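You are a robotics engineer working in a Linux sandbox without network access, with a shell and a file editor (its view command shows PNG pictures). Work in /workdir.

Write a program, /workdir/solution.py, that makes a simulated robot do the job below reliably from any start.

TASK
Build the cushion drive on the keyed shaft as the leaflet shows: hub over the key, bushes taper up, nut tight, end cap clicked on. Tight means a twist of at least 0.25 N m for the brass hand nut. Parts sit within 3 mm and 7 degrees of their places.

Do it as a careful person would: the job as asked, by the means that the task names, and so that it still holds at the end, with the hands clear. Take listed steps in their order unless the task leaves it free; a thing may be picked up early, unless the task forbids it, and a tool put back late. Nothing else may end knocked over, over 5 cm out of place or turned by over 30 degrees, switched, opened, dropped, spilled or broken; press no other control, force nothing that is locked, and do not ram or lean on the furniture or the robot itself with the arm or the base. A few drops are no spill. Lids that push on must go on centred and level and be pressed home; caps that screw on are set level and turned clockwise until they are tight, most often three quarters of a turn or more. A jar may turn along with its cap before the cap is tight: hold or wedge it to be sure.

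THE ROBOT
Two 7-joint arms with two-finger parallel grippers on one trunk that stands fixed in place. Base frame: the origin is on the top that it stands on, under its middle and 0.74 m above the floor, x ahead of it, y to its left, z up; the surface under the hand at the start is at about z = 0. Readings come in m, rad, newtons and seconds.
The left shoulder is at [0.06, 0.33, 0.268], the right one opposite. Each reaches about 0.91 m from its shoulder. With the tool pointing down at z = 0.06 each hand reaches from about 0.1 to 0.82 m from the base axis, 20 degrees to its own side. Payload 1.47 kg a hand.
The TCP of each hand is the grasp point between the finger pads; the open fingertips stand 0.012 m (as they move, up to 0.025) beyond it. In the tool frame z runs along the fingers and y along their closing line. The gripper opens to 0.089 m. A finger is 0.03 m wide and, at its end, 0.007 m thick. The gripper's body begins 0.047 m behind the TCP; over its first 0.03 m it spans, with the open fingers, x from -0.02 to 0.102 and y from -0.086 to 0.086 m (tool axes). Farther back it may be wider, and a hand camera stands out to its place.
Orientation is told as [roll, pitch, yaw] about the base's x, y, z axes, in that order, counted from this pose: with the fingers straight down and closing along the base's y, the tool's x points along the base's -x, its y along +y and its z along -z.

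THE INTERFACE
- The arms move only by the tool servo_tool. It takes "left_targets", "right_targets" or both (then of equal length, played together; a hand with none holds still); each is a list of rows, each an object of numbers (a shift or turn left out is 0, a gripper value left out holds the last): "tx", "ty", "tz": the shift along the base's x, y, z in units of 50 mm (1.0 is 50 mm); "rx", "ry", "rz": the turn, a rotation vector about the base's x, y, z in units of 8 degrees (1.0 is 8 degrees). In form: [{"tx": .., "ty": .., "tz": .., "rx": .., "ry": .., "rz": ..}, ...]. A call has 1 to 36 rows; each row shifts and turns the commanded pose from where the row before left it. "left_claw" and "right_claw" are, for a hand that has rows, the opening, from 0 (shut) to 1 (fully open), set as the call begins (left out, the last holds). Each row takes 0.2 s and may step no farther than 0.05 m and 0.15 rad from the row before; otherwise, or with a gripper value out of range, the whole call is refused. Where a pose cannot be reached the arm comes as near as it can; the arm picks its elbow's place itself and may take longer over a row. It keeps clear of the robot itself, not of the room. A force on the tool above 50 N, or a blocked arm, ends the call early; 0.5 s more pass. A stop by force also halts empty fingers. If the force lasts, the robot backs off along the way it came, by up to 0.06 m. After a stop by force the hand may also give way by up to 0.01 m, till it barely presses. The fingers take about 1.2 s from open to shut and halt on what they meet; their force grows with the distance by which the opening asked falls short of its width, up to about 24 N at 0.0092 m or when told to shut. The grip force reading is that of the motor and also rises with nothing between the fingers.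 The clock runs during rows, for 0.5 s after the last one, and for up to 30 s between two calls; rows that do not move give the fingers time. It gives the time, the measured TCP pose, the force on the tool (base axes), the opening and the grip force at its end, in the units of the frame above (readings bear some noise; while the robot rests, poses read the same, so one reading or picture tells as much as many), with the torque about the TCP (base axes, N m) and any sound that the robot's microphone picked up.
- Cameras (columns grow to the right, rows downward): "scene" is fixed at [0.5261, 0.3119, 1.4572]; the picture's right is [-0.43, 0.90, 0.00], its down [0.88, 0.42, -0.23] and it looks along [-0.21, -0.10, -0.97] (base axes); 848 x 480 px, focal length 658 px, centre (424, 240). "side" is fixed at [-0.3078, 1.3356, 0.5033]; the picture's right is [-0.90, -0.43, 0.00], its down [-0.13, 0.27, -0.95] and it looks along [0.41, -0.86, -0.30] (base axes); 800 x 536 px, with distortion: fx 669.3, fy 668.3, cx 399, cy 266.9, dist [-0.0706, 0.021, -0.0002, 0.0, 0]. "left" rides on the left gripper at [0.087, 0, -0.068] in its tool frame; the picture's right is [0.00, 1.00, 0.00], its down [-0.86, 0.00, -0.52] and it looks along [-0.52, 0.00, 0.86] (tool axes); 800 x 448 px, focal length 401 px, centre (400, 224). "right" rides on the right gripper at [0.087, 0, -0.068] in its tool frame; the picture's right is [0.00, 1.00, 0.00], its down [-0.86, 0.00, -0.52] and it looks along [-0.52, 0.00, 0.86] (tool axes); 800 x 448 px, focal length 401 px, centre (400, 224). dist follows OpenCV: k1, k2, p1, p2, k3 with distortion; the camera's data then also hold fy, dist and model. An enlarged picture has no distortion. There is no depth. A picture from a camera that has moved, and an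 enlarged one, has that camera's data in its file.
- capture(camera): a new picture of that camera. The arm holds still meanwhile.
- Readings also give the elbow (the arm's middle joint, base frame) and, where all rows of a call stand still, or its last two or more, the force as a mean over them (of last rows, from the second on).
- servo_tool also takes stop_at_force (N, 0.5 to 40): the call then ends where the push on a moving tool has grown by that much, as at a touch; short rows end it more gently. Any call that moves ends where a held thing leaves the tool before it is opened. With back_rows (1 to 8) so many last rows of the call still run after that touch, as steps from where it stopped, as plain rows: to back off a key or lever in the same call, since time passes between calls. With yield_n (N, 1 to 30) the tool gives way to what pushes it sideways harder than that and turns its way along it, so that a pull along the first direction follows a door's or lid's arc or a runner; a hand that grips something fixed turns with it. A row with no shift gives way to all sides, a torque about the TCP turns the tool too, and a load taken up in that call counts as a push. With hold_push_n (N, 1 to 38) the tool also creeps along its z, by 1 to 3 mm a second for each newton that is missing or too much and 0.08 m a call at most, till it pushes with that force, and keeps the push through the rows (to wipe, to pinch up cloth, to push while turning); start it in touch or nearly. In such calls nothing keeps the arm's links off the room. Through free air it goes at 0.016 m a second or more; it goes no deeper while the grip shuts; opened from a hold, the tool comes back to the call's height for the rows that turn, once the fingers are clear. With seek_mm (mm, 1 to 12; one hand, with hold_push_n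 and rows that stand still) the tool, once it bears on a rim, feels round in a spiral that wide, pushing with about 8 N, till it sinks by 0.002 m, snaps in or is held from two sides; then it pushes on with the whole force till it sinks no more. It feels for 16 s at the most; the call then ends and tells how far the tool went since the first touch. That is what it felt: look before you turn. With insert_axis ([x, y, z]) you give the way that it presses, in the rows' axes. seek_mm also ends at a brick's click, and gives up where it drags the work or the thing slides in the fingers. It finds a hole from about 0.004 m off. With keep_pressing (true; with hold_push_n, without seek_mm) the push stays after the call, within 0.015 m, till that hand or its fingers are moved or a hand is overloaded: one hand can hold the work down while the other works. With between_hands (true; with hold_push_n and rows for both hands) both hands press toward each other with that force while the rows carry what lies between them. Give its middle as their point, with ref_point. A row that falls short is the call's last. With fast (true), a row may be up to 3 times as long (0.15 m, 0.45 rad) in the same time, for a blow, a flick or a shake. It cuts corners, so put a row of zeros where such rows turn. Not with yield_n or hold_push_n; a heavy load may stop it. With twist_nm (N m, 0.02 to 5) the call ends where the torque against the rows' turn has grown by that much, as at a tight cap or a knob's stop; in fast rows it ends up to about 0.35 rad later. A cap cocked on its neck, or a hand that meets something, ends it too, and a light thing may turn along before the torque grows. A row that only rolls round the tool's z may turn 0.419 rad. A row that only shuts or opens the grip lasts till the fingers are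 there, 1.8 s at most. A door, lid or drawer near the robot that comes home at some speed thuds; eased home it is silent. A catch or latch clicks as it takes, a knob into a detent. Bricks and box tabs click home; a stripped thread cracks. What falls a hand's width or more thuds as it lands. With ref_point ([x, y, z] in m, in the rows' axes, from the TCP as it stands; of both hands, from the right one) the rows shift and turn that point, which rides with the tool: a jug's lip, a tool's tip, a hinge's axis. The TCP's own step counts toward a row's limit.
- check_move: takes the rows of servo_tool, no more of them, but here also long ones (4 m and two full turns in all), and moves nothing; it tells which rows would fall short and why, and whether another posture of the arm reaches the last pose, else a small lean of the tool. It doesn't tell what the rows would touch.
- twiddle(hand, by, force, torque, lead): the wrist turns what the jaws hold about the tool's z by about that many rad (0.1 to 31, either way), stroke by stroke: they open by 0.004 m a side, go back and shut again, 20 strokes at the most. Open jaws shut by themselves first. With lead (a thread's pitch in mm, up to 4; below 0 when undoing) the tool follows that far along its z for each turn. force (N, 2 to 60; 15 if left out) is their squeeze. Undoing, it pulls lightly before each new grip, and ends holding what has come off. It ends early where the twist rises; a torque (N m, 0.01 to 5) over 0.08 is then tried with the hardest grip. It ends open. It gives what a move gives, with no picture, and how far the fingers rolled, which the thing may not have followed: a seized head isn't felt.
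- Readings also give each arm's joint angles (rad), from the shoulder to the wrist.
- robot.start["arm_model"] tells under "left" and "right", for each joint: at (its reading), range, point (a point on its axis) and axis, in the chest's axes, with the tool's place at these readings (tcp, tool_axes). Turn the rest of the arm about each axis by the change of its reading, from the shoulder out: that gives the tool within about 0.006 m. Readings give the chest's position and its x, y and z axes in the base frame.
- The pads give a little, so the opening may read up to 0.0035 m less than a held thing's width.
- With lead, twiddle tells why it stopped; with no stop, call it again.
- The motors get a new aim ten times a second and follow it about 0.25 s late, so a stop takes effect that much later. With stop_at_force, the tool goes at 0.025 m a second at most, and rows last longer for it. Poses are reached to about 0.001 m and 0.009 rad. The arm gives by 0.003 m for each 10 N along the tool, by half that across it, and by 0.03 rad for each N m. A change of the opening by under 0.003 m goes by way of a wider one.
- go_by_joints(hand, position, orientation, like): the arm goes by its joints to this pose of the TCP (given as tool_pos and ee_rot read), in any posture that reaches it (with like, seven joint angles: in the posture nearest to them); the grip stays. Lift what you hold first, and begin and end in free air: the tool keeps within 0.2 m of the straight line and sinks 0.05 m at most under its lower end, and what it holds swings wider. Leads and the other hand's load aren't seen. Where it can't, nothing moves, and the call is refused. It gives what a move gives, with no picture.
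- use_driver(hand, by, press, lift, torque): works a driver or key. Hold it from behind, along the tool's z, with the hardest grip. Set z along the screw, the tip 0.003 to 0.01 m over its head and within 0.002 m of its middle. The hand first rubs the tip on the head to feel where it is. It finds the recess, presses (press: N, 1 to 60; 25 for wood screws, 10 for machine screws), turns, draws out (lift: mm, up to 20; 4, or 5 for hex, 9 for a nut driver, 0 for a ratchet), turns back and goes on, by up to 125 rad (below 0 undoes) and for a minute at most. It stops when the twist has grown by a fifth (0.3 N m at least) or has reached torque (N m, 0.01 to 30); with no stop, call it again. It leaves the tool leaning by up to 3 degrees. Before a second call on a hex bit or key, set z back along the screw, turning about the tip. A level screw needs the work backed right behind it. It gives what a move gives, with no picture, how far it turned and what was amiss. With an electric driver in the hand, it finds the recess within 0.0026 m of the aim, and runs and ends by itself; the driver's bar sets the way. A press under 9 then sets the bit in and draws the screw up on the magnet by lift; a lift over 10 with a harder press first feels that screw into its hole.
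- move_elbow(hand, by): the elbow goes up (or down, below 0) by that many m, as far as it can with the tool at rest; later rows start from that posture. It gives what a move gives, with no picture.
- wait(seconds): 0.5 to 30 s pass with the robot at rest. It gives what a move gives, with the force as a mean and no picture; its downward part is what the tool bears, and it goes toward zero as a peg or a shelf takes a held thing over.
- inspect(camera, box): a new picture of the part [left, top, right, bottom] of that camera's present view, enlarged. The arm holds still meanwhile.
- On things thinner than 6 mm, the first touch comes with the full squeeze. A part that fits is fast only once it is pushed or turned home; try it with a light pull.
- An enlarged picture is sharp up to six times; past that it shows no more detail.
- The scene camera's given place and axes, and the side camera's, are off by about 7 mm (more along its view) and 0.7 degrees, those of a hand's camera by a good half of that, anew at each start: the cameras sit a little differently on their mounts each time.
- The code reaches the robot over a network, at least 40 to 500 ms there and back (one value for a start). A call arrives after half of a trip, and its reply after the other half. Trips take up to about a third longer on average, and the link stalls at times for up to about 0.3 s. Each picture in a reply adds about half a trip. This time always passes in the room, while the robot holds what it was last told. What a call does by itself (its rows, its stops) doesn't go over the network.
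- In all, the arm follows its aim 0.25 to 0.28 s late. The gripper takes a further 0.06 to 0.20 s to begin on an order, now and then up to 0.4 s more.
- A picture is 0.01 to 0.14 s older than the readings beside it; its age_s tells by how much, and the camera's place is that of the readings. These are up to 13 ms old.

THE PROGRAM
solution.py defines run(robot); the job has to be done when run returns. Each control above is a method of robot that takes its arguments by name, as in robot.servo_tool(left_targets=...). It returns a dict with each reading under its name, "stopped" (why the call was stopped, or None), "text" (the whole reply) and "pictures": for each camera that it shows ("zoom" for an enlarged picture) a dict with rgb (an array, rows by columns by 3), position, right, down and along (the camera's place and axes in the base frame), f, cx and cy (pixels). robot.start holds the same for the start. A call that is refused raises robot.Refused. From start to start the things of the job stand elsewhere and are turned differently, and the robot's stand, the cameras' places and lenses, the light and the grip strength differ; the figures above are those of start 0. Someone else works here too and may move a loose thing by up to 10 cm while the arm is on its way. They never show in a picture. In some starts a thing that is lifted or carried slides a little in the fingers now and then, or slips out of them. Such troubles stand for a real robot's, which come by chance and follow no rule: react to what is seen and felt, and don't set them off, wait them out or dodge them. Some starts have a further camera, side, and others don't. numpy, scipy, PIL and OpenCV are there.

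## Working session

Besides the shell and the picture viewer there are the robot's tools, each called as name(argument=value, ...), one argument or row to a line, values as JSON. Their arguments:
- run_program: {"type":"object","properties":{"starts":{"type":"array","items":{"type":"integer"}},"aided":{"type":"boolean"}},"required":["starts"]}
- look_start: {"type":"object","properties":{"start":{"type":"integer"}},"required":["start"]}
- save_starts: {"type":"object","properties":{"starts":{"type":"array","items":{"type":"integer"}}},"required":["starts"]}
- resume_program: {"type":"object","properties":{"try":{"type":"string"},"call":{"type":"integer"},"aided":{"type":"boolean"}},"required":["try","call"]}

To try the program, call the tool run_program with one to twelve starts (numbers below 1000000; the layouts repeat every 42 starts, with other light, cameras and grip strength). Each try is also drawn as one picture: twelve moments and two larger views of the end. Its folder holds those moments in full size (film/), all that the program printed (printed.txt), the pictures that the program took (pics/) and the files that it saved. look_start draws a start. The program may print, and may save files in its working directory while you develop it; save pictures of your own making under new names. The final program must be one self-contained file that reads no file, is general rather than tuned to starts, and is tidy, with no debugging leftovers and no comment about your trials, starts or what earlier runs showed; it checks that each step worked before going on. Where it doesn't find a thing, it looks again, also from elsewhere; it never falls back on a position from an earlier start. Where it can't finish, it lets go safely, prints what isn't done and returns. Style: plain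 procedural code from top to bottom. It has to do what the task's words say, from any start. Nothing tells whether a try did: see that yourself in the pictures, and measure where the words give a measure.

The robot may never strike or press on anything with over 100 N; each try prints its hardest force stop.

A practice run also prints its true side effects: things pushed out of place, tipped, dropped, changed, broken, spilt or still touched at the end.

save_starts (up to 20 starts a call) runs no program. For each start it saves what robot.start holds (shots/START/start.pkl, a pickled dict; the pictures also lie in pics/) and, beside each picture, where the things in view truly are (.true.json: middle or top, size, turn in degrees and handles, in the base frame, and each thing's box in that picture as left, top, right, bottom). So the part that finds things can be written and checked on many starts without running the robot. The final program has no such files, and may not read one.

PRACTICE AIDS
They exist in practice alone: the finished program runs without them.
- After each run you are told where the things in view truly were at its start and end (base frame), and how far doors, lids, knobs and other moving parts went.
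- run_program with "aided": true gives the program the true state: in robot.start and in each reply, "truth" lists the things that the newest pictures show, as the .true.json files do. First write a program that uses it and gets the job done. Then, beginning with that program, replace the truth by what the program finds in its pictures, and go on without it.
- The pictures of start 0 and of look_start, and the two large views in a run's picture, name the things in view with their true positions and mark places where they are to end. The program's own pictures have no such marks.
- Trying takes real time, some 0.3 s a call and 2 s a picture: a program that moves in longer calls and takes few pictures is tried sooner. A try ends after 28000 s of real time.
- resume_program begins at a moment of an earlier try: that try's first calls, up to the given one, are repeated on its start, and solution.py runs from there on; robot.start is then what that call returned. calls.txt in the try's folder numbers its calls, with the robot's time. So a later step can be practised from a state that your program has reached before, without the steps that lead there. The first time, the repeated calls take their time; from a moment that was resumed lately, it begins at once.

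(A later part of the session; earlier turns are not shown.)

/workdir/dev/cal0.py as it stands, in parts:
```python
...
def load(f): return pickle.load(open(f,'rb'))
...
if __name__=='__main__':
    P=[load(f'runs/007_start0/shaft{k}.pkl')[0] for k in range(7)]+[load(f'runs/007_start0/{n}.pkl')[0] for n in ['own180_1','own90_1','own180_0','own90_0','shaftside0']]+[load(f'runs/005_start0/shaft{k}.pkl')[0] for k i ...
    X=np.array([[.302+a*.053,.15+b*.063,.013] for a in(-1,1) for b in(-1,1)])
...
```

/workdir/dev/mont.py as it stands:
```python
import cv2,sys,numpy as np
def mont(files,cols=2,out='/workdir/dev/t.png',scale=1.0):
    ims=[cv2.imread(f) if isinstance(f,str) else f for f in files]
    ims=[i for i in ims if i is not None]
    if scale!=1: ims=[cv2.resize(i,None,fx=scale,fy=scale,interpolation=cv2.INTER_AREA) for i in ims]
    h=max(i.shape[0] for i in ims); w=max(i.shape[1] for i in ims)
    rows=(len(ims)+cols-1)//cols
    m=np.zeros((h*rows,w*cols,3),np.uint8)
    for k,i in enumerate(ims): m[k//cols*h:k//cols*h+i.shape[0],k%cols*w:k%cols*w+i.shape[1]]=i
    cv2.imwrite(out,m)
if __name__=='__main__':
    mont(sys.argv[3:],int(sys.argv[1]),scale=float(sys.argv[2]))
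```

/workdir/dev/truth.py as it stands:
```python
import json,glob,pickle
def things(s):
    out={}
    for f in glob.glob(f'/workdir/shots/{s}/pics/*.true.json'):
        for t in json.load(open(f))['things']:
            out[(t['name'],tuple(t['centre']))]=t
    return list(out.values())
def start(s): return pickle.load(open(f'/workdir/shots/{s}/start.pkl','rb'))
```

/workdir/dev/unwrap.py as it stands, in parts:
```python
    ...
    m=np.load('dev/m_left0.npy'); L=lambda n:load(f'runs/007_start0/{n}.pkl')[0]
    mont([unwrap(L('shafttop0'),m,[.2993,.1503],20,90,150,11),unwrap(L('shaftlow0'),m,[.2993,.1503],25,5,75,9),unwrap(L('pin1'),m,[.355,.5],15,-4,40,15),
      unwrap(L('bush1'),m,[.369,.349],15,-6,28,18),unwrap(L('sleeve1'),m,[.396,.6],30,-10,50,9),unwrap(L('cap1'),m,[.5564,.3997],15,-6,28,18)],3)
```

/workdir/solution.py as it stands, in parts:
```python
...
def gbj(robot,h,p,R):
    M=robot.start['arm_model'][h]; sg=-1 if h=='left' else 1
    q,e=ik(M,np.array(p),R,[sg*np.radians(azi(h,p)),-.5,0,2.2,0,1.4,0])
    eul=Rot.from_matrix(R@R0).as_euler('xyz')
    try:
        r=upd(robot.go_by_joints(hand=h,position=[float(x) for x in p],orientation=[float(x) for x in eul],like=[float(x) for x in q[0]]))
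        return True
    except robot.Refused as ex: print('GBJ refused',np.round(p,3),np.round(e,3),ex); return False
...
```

View /workdir/dev/t.png

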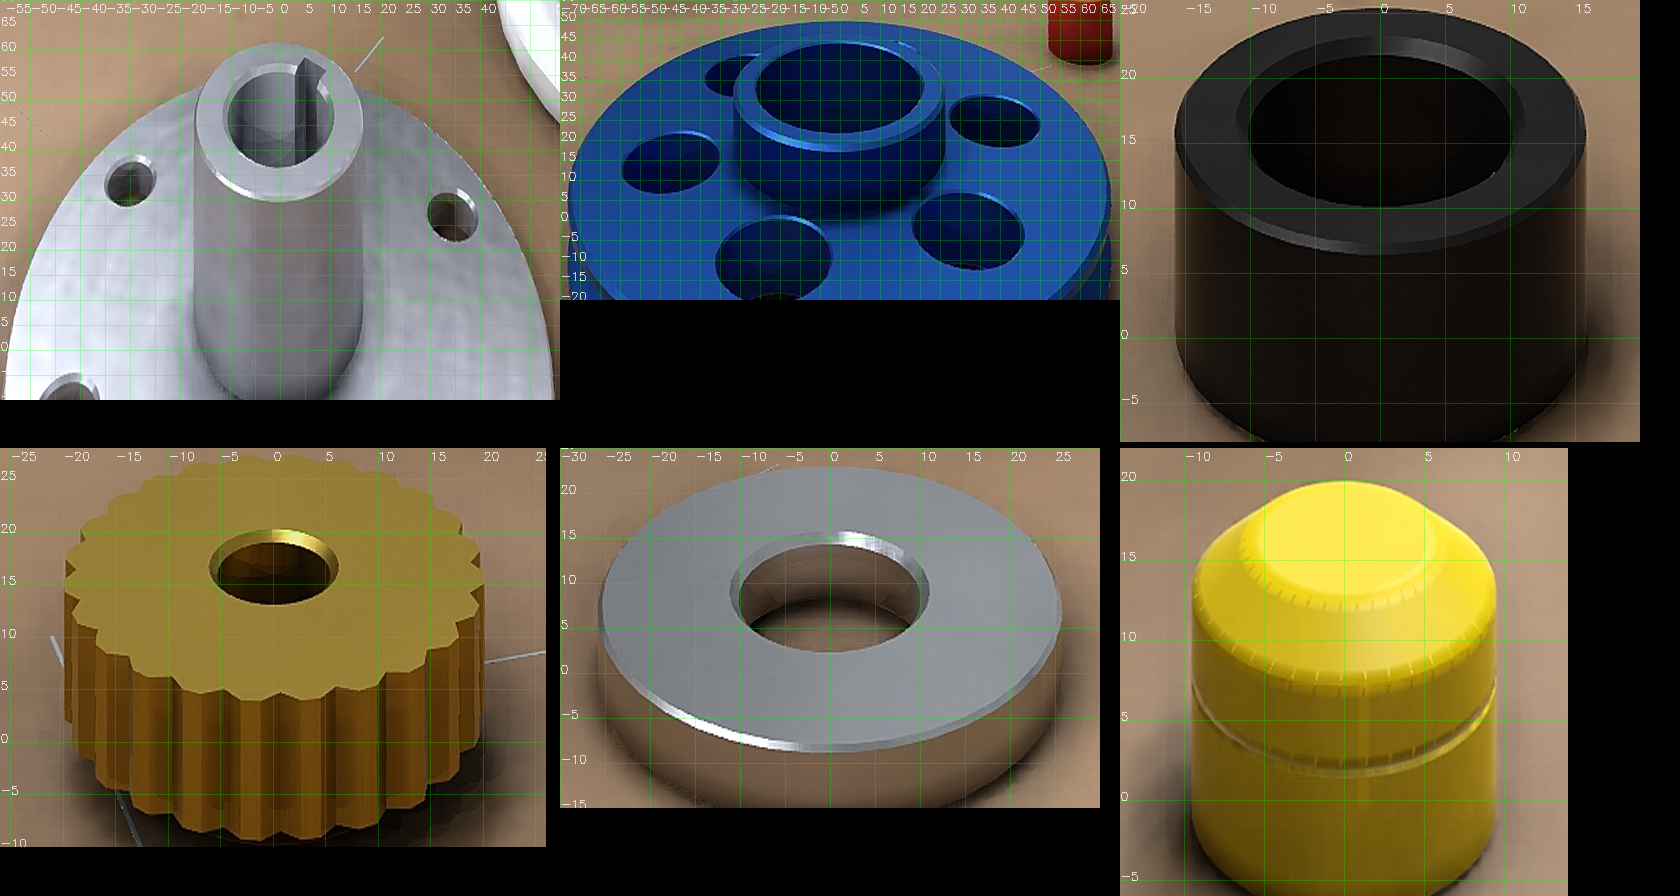

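```bash
cd /workdir; cat > dev/src/10_shapes.py <<'E'
"""Build the cushion drive: hub, pins, bushes, sleeve, pulley, washer, spacer, nut and cap."""
import cv2
import numpy as np
from scipy import ndimage
from scipy.optimize import least_squares
from scipy.spatial.transform import Rotation

MM = 0.001
UP = np.array([0.0, 0.0, 1.0])

# ---------------------------------------------------------------- shapes

# Outlines of the turned parts: (radius, height) in mm, up the outside and down the bore.
OUTLINE = {
    "shaft": [(0, 16), (20, 16), (20, 26), (10, 26), (10, 94.5), (8.5, 96), (4.7, 96), (4.7, 126),
              (3.9, 126), (3.9, 128.3), (0, 128.3)],
    "hub": [(10.3, 0), (53, 0), (53, 7.6), (52.6, 8), (17, 8), (17, 45.7), (16.2, 46.5), (11.4, 46.5),
            (10.3, 45.4)],
    "pin": [(0, 0), (4, 0), (5, 1), (5, 7), (9, 7), (9, 11), (6, 11), (6, 34.3), (4.8, 35.5), (0, 35.5)],
    "bush": [(6.3, 0), (11, 0), (11, 17), (9, 21), (6.8, 21), (6.3, 20.5)],
    "sleeve": [(17.4, 0), (26, 0), (26, 4), (21, 4), (21, 37), (20.3, 37.8), (18.2, 37.8), (17.4, 37)],
    "pulley": [(21.3, 0), (66, 0), (66, 3), (58, 10), (66, 17), (66, 20), (28.5, 20), (28.5, 31.5),
               (27.5, 32.5), (22.3, 32.5), (21.3, 31.5)],
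    "washer": [(10.4, 0), (26, 0), (26, 7.3), (25.3, 8), (11.4, 8), (10.4, 7)],
    "spacer": [(10.4, 0), (16, 0), (16, 15.3), (15.3, 16), (11.4, 16), (10.4, 15)],
    "nut": [(5.2, 0), (19.6, 0), (19.6, 14), (6.1, 14), (5.2, 13.1)],
    "cap": [(5.5, 0), (10, 0), (10, 13.5), (6, 17), (0, 17), (0, 12), (5.5, 12)],
}
HEIGHT = {kind: max(z for _, z in line) * MM for kind, line in OUTLINE.items()}
RADIUS = {kind: max(r for r, _ in line) * MM for kind, line in OUTLINE.items()}
# The six holes of hub and pulley: radius, chamfer and height of their face, in mm.
HOLES = {"hub": (5.2, 0.6, 8), "pulley": (11.6, 0.6, 20)}
HOLE_CIRCLE = 0.042
HOLE_ANGLES = np.radians(np.arange(30, 360, 60))
# Fixtures are boxes (low corner, high corner) in their own frames.
BOXES = {
    "shaft": np.array([[-65, -75, 0], [65, 75, 16]]) * MM,
    "rack": np.array([[-15, -145, 0], [15, 145, 15]]) * MM,
    "leaflet": np.array([[0, -210, 0], [5, 210, 330]]) * MM,
}
SCREWS = np.array([[x, y, 17] for x in (-53, 53) for y in (-63, 63)]) * MM
CELL, RIM = 0.25, 60


def unit(vector):
    return vector / (np.linalg.norm(vector, axis=-1, keepdims=True) + 1e-12)


def turn(vector):
    return Rotation.from_rotvec(vector).as_matrix()


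def turn_between(first, second):
    return Rotation.from_matrix(second @ first.T).as_rotvec()


def wrap(angle, period=2 * np.pi):
    return (angle + period / 2) % period - period / 2


def level(angle):
    return np.stack([np.cos(angle), np.sin(angle), 0 * np.asarray(angle)], -1)


def heading(vector):
    return np.arctan2(vector[..., 1], vector[..., 0])


def make_thing(kind, place, axes=np.eye(3)):
    """A thing's frame lies in the middle of its foot, with z along its axis."""
    return {"kind": kind, "p": np.array(place, float), "R": axes}


def middle(thing):
    return thing["p"] + thing["R"][:, 2] * HEIGHT[thing["kind"]] / 2


def distance_table(kind):
    """Signed distance to a part's outline over (height, radius)."""
    line = np.array(OUTLINE[kind], float)
    line[line[:, 0] == 0, 0] = -2
    size = ((line.max(0) + [RIM, 2 * RIM]) / CELL).astype(int)
    solid = np.zeros(size[::-1], np.uint8)
    cv2.fillPoly(solid, [np.round((line + [0, RIM]) / CELL).astype(np.int32)], 1)
    return (ndimage.distance_transform_edt(1 - solid) - ndimage.distance_transform_edt(solid) + solid) * CELL * MM


DISTANCE = {kind: distance_table(kind) for kind in OUTLINE}


def box_distance(points, low, high):
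    out = np.maximum(low - points, points - high)
    return np.linalg.norm(np.maximum(out, 0), axis=-1) + np.minimum(out.max(-1), 0)


def distance_to(thing, points):
    """Signed distance from points to a thing."""
    kind = thing["kind"]
    local = (points - thing["p"]) @ thing["R"]
    if kind not in OUTLINE:
        return box_distance(local, *BOXES[kind])
    table = DISTANCE[kind]
    radius = np.hypot(local[..., 0], local[..., 1])
    row = np.clip((local[..., 2] / MM + RIM) / CELL + 0.5, 0, table.shape[0] - 1).astype(int)
    column = np.minimum(radius / MM / CELL + 0.5, table.shape[1] - 1).astype(int)
    distance = table[row, column]
    if kind in HOLES:
        angle = wrap(heading(local) - HOLE_ANGLES[0], np.pi / 3)
        off = np.hypot(radius * np.cos(angle) - HOLE_CIRCLE, radius * np.sin(angle))
        distance = np.maximum(distance, (HOLES[kind][0] + HOLES[kind][1] / 2) * MM - off)
    if kind in BOXES:
        distance = np.minimum(distance, box_distance(local, *BOXES[kind]))
    return distance


def ring(radius, height, centre=(0, 0, 0)):
    """Points and tangents of a level circle, sizes in mm."""
    angle = np.linspace(0, 2 * np.pi, int(np.clip(radius * 4, 20, 72)), endpoint=False)
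    return np.hstack([(level(angle) * radius + UP * height) * MM + centre, level(angle + np.pi / 2)])


def stroke(start, end, count):
    """Points and tangents of a straight edge."""
    start, end = np.array(start, float), np.array(end, float)
    points = start + (np.arange(count)[:, None] + 0.5) / count * (end - start)
    return np.hstack([points, np.tile(unit(end - start), (count, 1))])


def frame_edges(corners, count):
    return [stroke(corners[i - 1], corners[i], count) for i in range(len(corners))]


def fixed_edges(kind):
    """The creases of a thing, as points and tangents in its own frame."""
    edges = [ring(r, z) for r, z in OUTLINE.get(kind, []) if r > 0]
    if kind in HOLES:
        radius, chamfer, face = HOLES[kind]
        for centre in level(HOLE_ANGLES) * HOLE_CIRCLE:
            edges += [ring(radius + chamfer, face, centre), ring(radius, face - chamfer, centre)]
    if kind in BOXES:
        (x0, y0, z0), (x1, y1, z1) = BOXES[kind]
        if kind == "leaflet":
            edges += frame_edges([(x0, y0, z0), (x0, y1, z0), (x0, y1, z1), (x0, y0, z1)], 60)
        else:
            edges += frame_edges([(x0, y0, z1), (x1, y0, z1), (x1, y1, z1), (x0, y1, z1)], 30)
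    if kind == "shaft":
        edges += [ring(r, 0, screw) for screw in SCREWS for r in (2.3, 4.3)]
    return np.vstack(edges)


EDGES = {kind: fixed_edges(kind) for kind in {**OUTLINE, **BOXES}}


def outline_edges(thing, eye):
    """Creases and silhouette lines of a thing as seen from a point, in the base frame."""
    seen_from = (eye - thing["p"]) @ thing["R"]
    away, bearing = np.hypot(*seen_from[:2]), heading(seen_from)
    edges = [EDGES[thing["kind"]]]
    line = np.array(OUTLINE.get(thing["kind"], [(0, 0)])) * MM
    for (r0, z0), (r1, z1) in zip(line[:-1], line[1:]):
        if z1 - z0 > 3 * MM:
            cosine = (r0 + (r1 - r0) / (z1 - z0) * (seen_from[2] - z0)) / (away + 1e-9)
            if abs(cosine) < 0.9:
                for side in level(bearing + np.array([-1, 1]) * np.arccos(cosine)):
                    count = int(min((z1 - z0) / (1.2 * MM), 24))
                    edges.append(stroke(side * r0 + UP * z0, side * r1 + UP * z1, count))
    edges = np.vstack(edges)
    return edges[:, :3] @ thing["R"].T + thing["p"], edges[:, 3:] @ thing["R"].T


def tip_reach(width):
    """How far the fingertips stand beyond the TCP at this opening."""
    return -0.030 + np.sqrt(0.055 ** 2 - (width / 2 - 0.009) ** 2)


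def finger_boxes(width):
    """Pads, finger backs and links as boxes in the tool frame."""
    half, tip = width / 2, tip_reach(width)
    boxes = np.array([[[-0.015, half, tip - 0.045], [0.015, half + 0.007, tip]],
                      [[-0.012, half + 0.005, tip - 0.06], [0.012, half + 0.014, tip - 0.012]],
                      [[-0.015, half + 0.004, tip - 0.075], [0.015, half + 0.024, tip - 0.042]],
                      [[-0.008, half + 0.01, tip - 0.095], [0.008, half / 1.25 + 0.051, tip - 0.06]]])
    return np.vstack([boxes, np.sort(boxes * [1, -1, 1], axis=1)])

E
cat > dev/src/20_vision.py <<'E'

# ---------------------------------------------------------------- seeing

# What is known so far: newest readings, commanded poses, camera mounts, things on the bench.
STATE = {"mount": {"left": np.zeros(6), "right": np.zeros(6)}}
RAY_STEPS = np.r_[0.7, 1.4, 2.2, 3.2, 4.5, np.arange(6, 30, 2), np.arange(30, 150, 4)] * MM


def make_view(picture, hand, tool, width):
    """A picture with its camera, the tool's pose and the colour gradients."""
    lab = cv2.cvtColor(picture["rgb"].astype(np.float32) / 255, cv2.COLOR_RGB2Lab)
    lab = cv2.GaussianBlur(lab, (0, 0), 0.6) * np.float32([1, 1.6, 1.6])
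    gx, gy = cv2.Scharr(lab, -1, 1, 0, scale=1 / 32), cv2.Scharr(lab, -1, 0, 1, scale=1 / 32)
    axes = Rotation.from_matrix(np.column_stack([picture[key] for key in ("right", "down", "along")]))
    return {"rgb": picture["rgb"], "hand": hand, "tool": tool, "width": width, "f": picture["f"],
            "centre": np.array([picture["cx"], picture["cy"]]) - 0.5,
            "given": (np.array(picture["position"]), axes.as_matrix()),
            "tensor": np.dstack([(gx * gx).sum(2), (gx * gy).sum(2), (gy * gy).sum(2)])}


def camera_of(view, mount=None):
    """The camera's true place and axes: as given, put right by the measured mount."""
    mount = STATE["mount"][view["hand"]] if mount is None else mount
    eye, axes = view["given"]
    return eye + axes @ mount[:3], axes @ turn(mount[3:])


def project(view, points, mount=None):
    eye, axes = camera_of(view, mount)
    local = (points - eye) @ axes
    return local[..., :2] / np.maximum(local[..., 2:], 1e-3) * view["f"] + view["centre"]


def in_picture(view, pixels, border=3):
    return np.all((pixels > border) & (pixels < np.array(view["rgb"].shape[1::-1]) - 1 - border), axis=-1)


def sample(image, pixels):
    """The image at pixels of any shape."""
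    flat = pixels.reshape(-1, 2).astype(np.float32)
    padded = np.vstack([flat, np.zeros((-len(flat) % 1024, 2), np.float32)]).reshape(-1, 1024, 2)
    values = cv2.remap(image, padded, None, cv2.INTER_LINEAR)
    return values.reshape(-1, *image.shape[2:])[:len(flat)].reshape(*pixels.shape[:-1], *image.shape[2:])


def behind_fingers(view, points):
    place, axes = view["tool"]
    eye = (camera_of(view)[0] - place) @ axes
    rays = ((points - place) @ axes - eye)[..., None, None, :] + 1e-9
    cuts = (finger_boxes(view["width"] + MM) - eye) / rays
    enter, leave = cuts.min(-2).max(-1), cuts.max(-2).min(-1)
    return np.any((enter < leave) & (enter < 1) & (leave > 0), axis=-1)


def visible(view, points, blockers):
    """Which points the camera sees past the fingers and these things."""
    seen = in_picture(view, project(view, points)) & ~behind_fingers(view, points)
    rays = points[:, None] + unit(camera_of(view)[0] - points)[:, None] * RAY_STEPS[:, None]
    for thing in blockers:
        seen[seen] = distance_to(thing, rays[seen]).min(1) > -0.2 * MM
    return seen


def visible_edges(view, thing, blockers=()):
    """Points of a thing's visible edges, their pixels and their normals in the picture."""
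    points, tangents = outline_edges(thing, camera_of(view)[0])
    seen = visible(view, points, [thing, *blockers])
    points, pixels = points[seen], project(view, points[seen])
    along = unit(project(view, points + tangents[seen] * 1e-4) - pixels)
    return points, pixels, along[:, ::-1] * [1, -1]


def edge_strength(view, pixels, normals):
    """From 0 to 1: how clearly the picture shows an edge with this normal."""
    xx, xy, yy = np.moveaxis(sample(view["tensor"], pixels), -1, 0)
    nx, ny = normals[..., 0], normals[..., 1]
    across = np.maximum(nx * nx * xx + 2 * nx * ny * xy + ny * ny * yy, 0)
    strength = np.maximum(np.sqrt(across) - np.sqrt(np.maximum(xx + yy - across, 0)), 0)
    return strength / (strength + 4)


def match(views, thing, blockers=()):
    """The mean strength of a thing's edges in each view; nan where too little of it is seen."""
    scores = []
    for view in views:
        _, pixels, normals = visible_edges(view, thing, blockers)
        scores.append(edge_strength(view, pixels, normals).mean() if len(pixels) >= 25 else np.nan)
    return np.array(scores)


def sweep(views, thing, shifts, blockers=()):
    """The thing moved by that one of the shifts which lays its edges best on the pictures."""
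    total = np.zeros(len(shifts))
    for view in views:
        points, pixels, normals = visible_edges(view, thing, blockers)
        if len(points) >= 25:
            few = slice(None, None, 1 + len(points) // 160)
            total += edge_strength(view, project(view, points[few] + shifts[:, None]), normals[few]).mean(1)
    return {**thing, "p": thing["p"] + shifts[total.argmax()]}


def grid(reach, step, axes=np.eye(3)[:2]):
    """Shifts over a square or cube along the given axes, the smallest first."""
    ticks = np.arange(-round(reach / step), round(reach / step) + 1) * step
    shifts = np.stack(np.meshgrid(*[ticks] * len(axes)), -1).reshape(-1, len(axes)) @ np.array(axes)
    return shifts[np.argsort(np.linalg.norm(shifts, axis=1), kind="stable")]


def refine(views, thing, play, blockers=(), axes=np.eye(3), widths=(2.5, 1.5, 1.0, 1.0)):
    """Fit a thing's pose to the nearest edges. play: how far it may shift and turn along the axes."""
    offsets = np.arange(-6, 6.01, 0.25)
    play, moved = np.maximum(play, 1e-6), np.zeros(6)
    pivot = middle(thing) if thing["kind"] in OUTLINE else thing["p"]
    for width in widths:
        slopes, errors, weights = [], [], []
        for view in views:
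            points, pixels, normals = visible_edges(view, thing, blockers)
            if len(points) < 10:
                continue
            profile = edge_strength(view, pixels[:, None] + offsets[:, None] * normals[:, None], normals[:, None])
            smooth = ndimage.gaussian_filter1d(profile, 2, axis=1, mode="nearest")
            peaks = (smooth > np.roll(smooth, 1, 1)) & (smooth >= np.roll(smooth, -1, 1)) & (abs(offsets) < 6)
            worth = peaks * profile ** 2 * np.exp(-0.5 * (offsets / width) ** 2)
            motions = [np.tile(a, (len(points), 1)) for a in axes.T] + [np.cross(a, points - pivot) for a in axes.T]
            slopes.append(np.stack([((project(view, points + m * 1e-5) - pixels) * normals).sum(1) / 1e-5
                                    for m in motions], 1))
            errors.append(offsets[worth.argmax(1)])
            weights.append(worth.max(1))
        if not slopes:
            break
        slopes, errors, weights = np.vstack(slopes), np.hstack(errors), np.hstack(weights)
        step = np.zeros(6)
        for _ in range(3):
            weighted = slopes.T * weights / (1 + ((errors - slopes @ step) / (0.7 * width)) ** 2)
            step = np.linalg.solve(weighted @ slopes + np.diag(play ** -2.0), weighted @ errors - moved / play ** 2)
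        moved += step
        rotation, shift = turn(axes @ step[3:]), axes @ step[:3]
        thing = {**thing, "p": pivot + shift + rotation @ (thing["p"] - pivot), "R": rotation @ thing["R"]}
        pivot = pivot + shift
    return thing

E
cat > dev/build.sh <<'E'
#!/bin/bash
cd /workdir; cat dev/src/*.py > dev/sol.py
if [ "$1" = final ]; then cp dev/sol.py solution.py; elif [ -n "$1" ]; then cat dev/sol.py dev/hooks.py $1 > solution.py; fi
E
chmod +x dev/build.sh; dev/build.sh
cat > dev/dv.py <<'E'
import sys; sys.path.insert(0,'/workdir/dev')
import pickle,numpy as np,cv2,time,glob
from sol import *
import sol
from mont import mont
np.set_printoptions(precision=4,suppress=True,linewidth=170)
def oldview(pic,r,h):
    return make_view(pic,h,(np.array(r[h+'_tool_pos']),Rotation.from_euler('xyz',r[h+'_ee_rot']).as_matrix()@np.diag([-1.,1,-1])),r[h+'_width'])
def draw(view,things,k=1,crop=None,blockers=()):
    im=view['rgb'][:,:,::-1].copy(); o=np.zeros(2)
    if crop is not None:
        c=project(view,middle(things[0]) if things[0]['kind'] in HEIGHT else things[0]['p']); o=np.round(c-crop).astype(int)
        im=cv2.warpAffine(im,np.float32([[1,0,-o[0]],[0,1,-o[1]]]),(2*crop,2*crop))
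    im=cv2.resize(im,None,fx=k,fy=k,interpolation=cv2.INTER_CUBIC)
    for t in things:
        _,px,_=visible_edges(view,t,blockers)
        for u in (px-o+.5)*k-.5: cv2.circle(im,tuple(np.round(u*8).astype(int).tolist()),6 if k>1 else 3,(0,255,0),-1,cv2.LINE_AA,3)
    return im
E
cat > dev/dims.py <<'E'
from dv import *
STATE['mount']['left']=np.load('/workdir/dev/m_left0.npy')
def V(n,h):
    p,r=pickle.load(open(f'/workdir/runs/007_start0/{n}.pkl','rb')); return oldview(p,r,h)
def V5(n):
    p,r=pickle.load(open(f'/workdir/runs/005_start0/{n}.pkl','rb')); return oldview(p,r,'left')
sets={'pin':('left',[.355,.5],0),'bush':('left',[.369,.349],0),'sleeve':('left',[.396,.6],0),'cap':('left',[.5613,.4029],0),'spacer':('right',[.4875,-.096],0),'nut':('right',[.399,-.066],0),'pulley':('right',[.219,-.032],13),'washer':('right',[.135,-.203],0),'hub':('left',[.107,.191],-137),'shaft':('left',[.2993,.1503],0)}
ims=[]
for kind in sys.argv[1:]:
    h,xy,yaw=sets[kind]
    vs=[V5('hub0'),V5('hub1'),V('hub2',h)] if kind=='hub' else [V(n,h) for n in['shafttop0','shaftlow0','shaftside0','shaft5']] if kind=='shaft' else [V(kind+'1',h)]+([V(kind+'2',h)] if kind!='washer' else [])
    best=None
    for y in ([yaw,yaw+30] if kind in HOLES else [yaw]):
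        t=make_thing(kind,[*xy,0],turn(UP*np.radians(y)))
        if kind!='shaft':
            t=sweep(vs,t,grid(.003,.0003,np.eye(3)) if len(vs)>1 else grid(.003,.0002))
            t=refine(vs,t,np.array([.003,.003,.003 if len(vs)>1 else 0,0,0,.05]),widths=(3,3,2,2,1.5))
        sc=match(vs,t)
        if best is None or sc.mean()>best[0].mean(): best=(sc,t)
    sc,t=best
    print(kind,t['p'],np.degrees(heading(t['R'][:,0])),sc)
    ims+=[draw(v,[t]) for v in vs]
    rings=[(r,z,np.zeros((1,3))) for r,z in OUTLINE[kind] if r>0]
    if kind in HOLES:
        a,c,f=HOLES[kind]; C=level(HOLE_ANGLES)*HOLE_CIRCLE; rings+=[(a+c,f,C),(a,f-c,C)]
    for r,z,C in rings:
        res=[]
        E=np.vstack([ring(r,z,c) for c in C]); P=E[:,:3]@t['R'].T+t['p']; T=E[:,3:]@t['R'].T; N=np.cross(T,UP)
        d=np.stack(np.meshgrid(np.arange(-.7,.71,.05),np.arange(-.7,.71,.05)),-1).reshape(-1,2); tot=0;n=0
        for v in vs:
            s=visible(v,P,[t]); 
            if s.sum()<3: continue
            px=project(v,P[s]); al=unit(project(v,P[s]+T[s]*1e-4)-px); nn=al[:,::-1]*[1,-1]
            e=edge_strength(v,project(v,P[s]+d[:,None,:1]*MM*N[s]+d[:,None,1:]*MM*UP),nn); tot=tot+e.sum(1); n+=s.sum()
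        if n: print('   ',(r,z),'->',np.round(d[tot.argmax()]+[r,z+t['p'][2]/MM*0],2),'score',round(tot.max()/n,2),n)
mont(ims,3,scale=.75)
E
cd dev; python3 dims.py pin bush sleeve cap spacer nut pulley washer hub shaft; python3 dims.py pulley hub cap spacer >/dev/null
```

```text
pin [ 0.354   0.5003 -0.0002] 3.6455308099461925e-06 [0.3689 0.7102]
    (4, 0) -> [ 3.65 -0.2 ] score 0.57 8
    (5, 1) -> [4.45 0.55] score 0.44 11
    (9, 7) -> [8.9 7.6] score 0.58 36
    (9, 11) -> [ 8.9 11.2] score 0.74 63
    (6, 11) -> [ 5.9  11.55] score 0.4 22
    (6, 34.3) -> [ 5.95 34.25] score 0.63 43
    (4.8, 35.5) -> [ 4.8  35.45] score 0.65 40
bush [ 0.3685  0.3491 -0.0003] 1.1947327565504368e-08 [0.608  0.6773]
    (6.3, 0) -> [6.3 0.7] score 0.78 19
    (11, 0) -> [10.95  0.6 ] score 0.62 24
    (11, 17) -> [10.95 17.  ] score 0.6 72
    (9, 21) -> [ 8.95 21.  ] score 0.67 72
    (6.8, 21) -> [ 6.25 20.55] score 0.75 54
    (6.3, 20.5) -> [ 6.25 20.55] score 0.76 48
sleeve [0.3948 0.6    0.0001] 7.012237884795406e-08 [0.5153 0.6641]
    (17.4, 0) -> [17.25  0.7 ] score 0.63 69
    (26, 0) -> [25.9  0.3] score 0.58 35
    (26, 4) -> [25.85  4.15] score 0.74 120
    (21, 4) -> [20.5  4. ] score 0.37 36
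    (21, 37) -> [20.4 37.7] score 0.69 138
    (20.3, 37.8) -> [20.4 37.7] score 0.69 144
    (18.2, 37.8) -> [18.15 37.7 ] score 0.74 144
    (17.4, 37) -> [18.1 37.7] score 0.73 138
cap [0.5616 0.4037 0.0001] 3.7389326404443418e-06 [0.3825 0.488 ]
    (10, 0) -> [10.    0.55] score 0.65 34
    (10, 13.5) -> [ 9.9  13.75] score 0.34 72
    (6, 17) -> [ 5.75 16.75] score 0.36 48
spacer [ 0.4876 -0.0957  0.0014] -1.6794971325504478e-08 [0.3341 0.2746]
    (10.4, 0) -> [10.7  -0.65] score 0.29 41
    (16, 0) -> [15.95  0.7 ] score 0.46 33
    (16, 15.3) -> [15.85 15.5 ] score 0.44 128
    (15.3, 16) -> [15.85 15.45] score 0.44 122
    (11.4, 16) -> [11.25 15.95] score 0.25 90
    (10.4, 15) -> [ 9.8 15.1] score 0.31 82
nut [ 0.3996 -0.0667  0.0032] 1.0535089529217067e-09 [0.1395 0.5627]
    (5.2, 0) -> [ 5.3  -0.15] score 0.62 20
    (19.6, 0) -> [19.25 -0.5 ] score 0.25 38
    (19.6, 14) -> [19.45 14.7 ] score 0.32 144
    (6.1, 14) -> [ 5.4 14.6] score 0.57 48
    (5.2, 13.1) -> [ 5.25 13.8 ] score 0.52 35
pulley [ 0.2177 -0.0308 -0.0009] 42.88642400794982 [0.3731 0.4643]
    (21.3, 0) -> [21.1  0.7] score 0.45 72
    (66, 0) -> [65.3  0.7] score 0.28 30
    (66, 3) -> [65.3  3.7] score 0.59 32
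    (66, 17) -> [65.3 17.6] score 0.48 30
    (66, 20) -> [65.3 19.3] score 0.47 144
    (28.5, 20) -> [27.85 19.3 ] score 0.36 35
    (28.5, 31.5) -> [27.8 32.2] score 0.24 130
    (27.5, 32.5) -> [26.8 33.2] score 0.4 144
    (22.3, 32.5) -> [21.6 33.2] score 0.52 144
    (21.3, 31.5) -> [21.05 32.2 ] score 0.53 134
    (12.2, 20) -> [11.55 19.7 ] score 0.59 508
    (11.6, 19.4) -> [11.6 19.5] score 0.59 459
washer [ 0.1323 -0.2016 -0.    ] -2.9856385140462663e-09 [0.4931]
    (10.4, 0) -> [10.9   0.05] score 0.39 15
    (26, 0) -> [26.2 -0.3] score 0.4 35
    (26, 7.3) -> [25.9   7.35] score 0.7 72
    (25.3, 8) -> [25.9   7.35] score 0.7 72
    (11.4, 8) -> [11.2   7.85] score 0.56 45
    (10.4, 7) -> [10.15  6.9 ] score 0.69 41
hub [ 0.1053  0.1909 -0.0004] -106.95537270684561 [0.5411 0.5613 0.5867]
    (10.3, 0) -> [10.3  -0.45] score 0.51 41
    (53, 0) -> [52.6 -0.5] score 0.48 42
    (53, 7.6) -> [52.6  7.9] score 0.71 169
    (52.6, 8) -> [52.6  7.9] score 0.71 170
    (17, 8) -> [17.2  8.7] score 0.41 68
    (17, 45.7) -> [16.5 46.4] score 0.61 204
    (16.2, 46.5) -> [16.5  46.55] score 0.61 192
    (11.4, 46.5) -> [11.2  46.65] score 0.59 135
    (10.3, 45.4) -> [10.25 45.35] score 0.51 123
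    (5.8, 8) -> [5.2 7.3] score 0.63 360
    (5.2, 7.4) -> [5.2  6.95] score 0.64 315
shaft [0.2993 0.1503 0.    ] 0.0 [0.2872 0.3385 0.4918 0.7237]
    (20, 16) -> [19.3 16.7] score 0.3 74
    (20, 26) -> [19.75 26.7 ] score 0.51 190
    (10, 26) -> [ 9.3 26.7] score 0.21 42
    (10, 94.5) -> [ 9.95 95.05] score 0.55 100
    (8.5, 96) -> [ 8.45 96.5 ] score 0.55 90
    (4.7, 96) -> [ 4.   96.65] score 0.45 29
    (4.7, 126) -> [  4.2  125.35] score 0.56 48
    (3.9, 126) -> [  4.15 125.35] score 0.62 29
    (3.9, 128.3) -> [  3.85 128.45] score 0.61 60
```

View /workdir/dev/t.png

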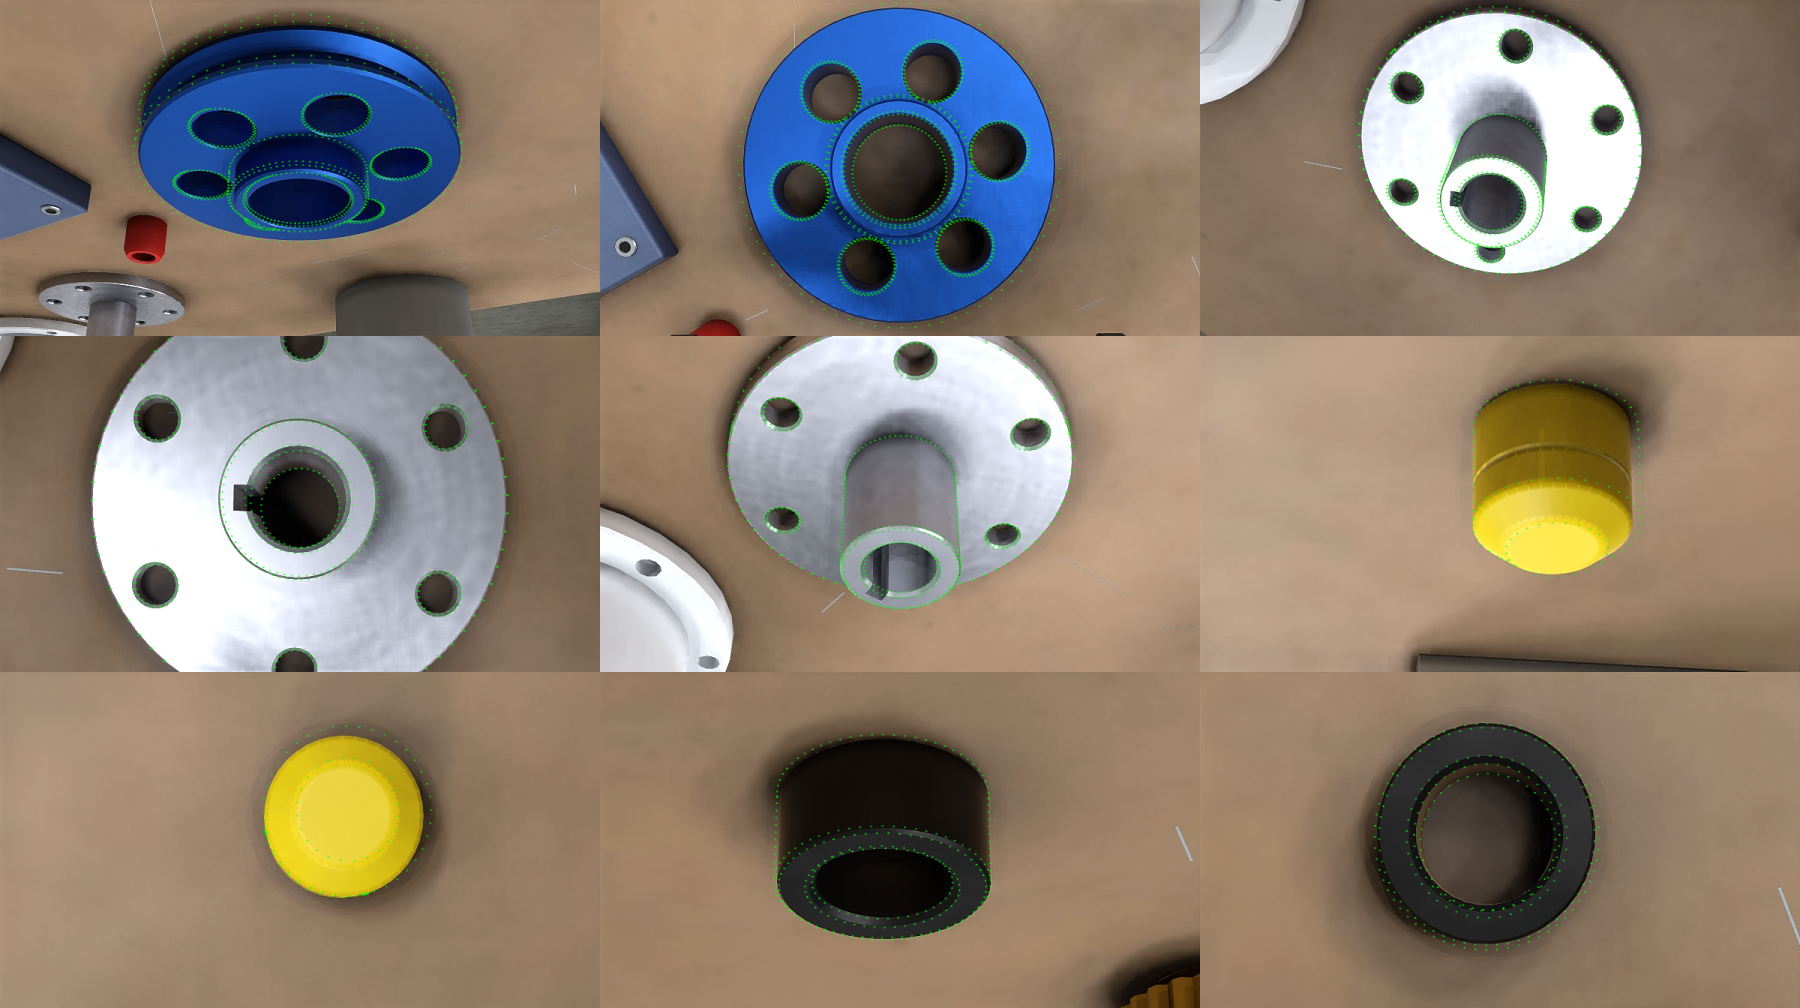

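```bash
cd /workdir/dev; cat > col.py <<'E'
from dv import *
from truth import things,start
def chroma(rgb):
    l=np.log(rgb.astype(np.float32)+6); return np.stack([l[...,0]-l[...,1],l[...,2]-l[...,1],l.mean(-1)],-1)
def tab(rgb):
    c=chroma(rgb[::4,::4]).reshape(-1,3); s=(c[:,0]>.1)&(c[:,0]<.5)&(c[:,1]<-.1)&(c[:,1]>-.5)&(c[:,2]>3.9)
    return np.median(c[s],0),s.mean(),c[s].std(0)
for s in [0,19]:
    for k in range(0,10,2):
        h,p,r,t=pickle.load(open(f'../runs/008_start{s}/v{k}.pkl','rb')); print(s,h,*tab(p['rgb']))
T=[];C={}
K={'small steel hub':('hub',30,8),'drive pin':('pin',2,35.5),'red rubber bush':('bush',8,21),'bronze bearing sleeve':('sleeve',19.3,37.8),'blue pulley':('pulley',58,20),'thick steel washer':('washer',18,8)}
for s in range(42):
    d=start(s)
    for h in ['left','right']:
        v=oldview(d['pictures'][h],d,h); tc=tab(v['rgb'])[0]; T.append(tc)
        for t in things(s):
            if t['tilt']: continue
            k,r,z=K[t['name']]; th=make_thing(k,[*t['centre'][:2],0])
            if not in_picture(v,project(v,th['p']),40): continue
            th=sweep([v],th,grid(.008,.0005)); 
            if not match([v],th)[0]>.3: continue
            P=ring(r,z)[:,:3]+th['p']; vis=visible(v,P,[th])
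            if vis.sum()>10: C.setdefault(k,[]).append(np.median(chroma(sample(v['rgb'],project(v,P[vis]))),0)-tc)
print('table',np.percentile(T,[0,50,100],axis=0))
for k,c in C.items(): print(k,len(c),np.percentile(c,[3,25,50,75,97],axis=0).T.round(2).tolist())
E
python3 col.py
```

```text
0 left [ 0.1838 -0.2211  4.9207] 0.4306696428571429 [0.0139 0.0225 0.1123]
0 left [ 0.1722 -0.1937  4.9227] 0.7010714285714286 [0.017  0.0301 0.1165]
0 left [ 0.1837 -0.2132  4.8491] 0.5241071428571429 [0.0188 0.0291 0.1462]
0 right [ 0.1844 -0.2231  5.0923] 0.2938839285714286 [0.0137 0.0184 0.1197]
0 right [ 0.1719 -0.1937  5.0653] 0.7311607142857143 [0.0177 0.0241 0.1271]
19 left [ 0.2324 -0.346   4.6378] 0.326875 [0.0162 0.0306 0.122 ]
19 left [ 0.2151 -0.2989  4.753 ] 0.6038392857142857 [0.0207 0.034  0.1224]
19 left [ 0.2284 -0.3275  4.6122] 0.5267857142857143 [0.0208 0.0375 0.1453]
19 right [ 0.2384 -0.3249  4.8069] 0.46584821428571427 [0.0261 0.0279 0.1238]
19 right [ 0.2281 -0.3001  4.703 ] 0.7482142857142857 [0.0194 0.0341 0.1376]
table [[ 0.1335 -0.4288  4.4243]
 [ 0.2201 -0.2877  4.6914]
 [ 0.4234 -0.2024  4.9867]]
pin 183 [[-0.23, -0.22, -0.22, -0.21, -0.2], [0.26, 0.27, 0.28, 0.29, 0.31], [0.04, 0.14, 0.21, 0.27, 0.56]]
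bush 301 [[0.66, 0.86, 0.92, 0.97, 1.07], [0.03, 0.08, 0.11, 0.13, 0.16], [-0.58, -0.46, -0.39, -0.29, -0.14]]
hub 7 [[-0.21, -0.21, -0.21, -0.21, -0.2], [0.26, 0.27, 0.28, 0.29, 0.3], [-0.13, -0.04, 0.03, 0.14, 0.28]]
sleeve 18 [[0.16, 0.18, 0.19, 0.2, 0.32], [-0.57, -0.45, -0.42, -0.4, -0.38], [-0.79, -0.52, -0.45, -0.42, -0.27]]
washer 20 [[-0.22, -0.22, -0.22, -0.21, -0.2], [0.25, 0.27, 0.28, 0.29, 0.31], [-0.07, 0.09, 0.22, 0.5, 0.75]]
pulley 8 [[-1.15, -1.12, -1.11, -1.04, -0.97], [0.89, 0.94, 0.96, 0.96, 0.97], [-0.75, -0.44, -0.31, -0.14, 0.07]]
```

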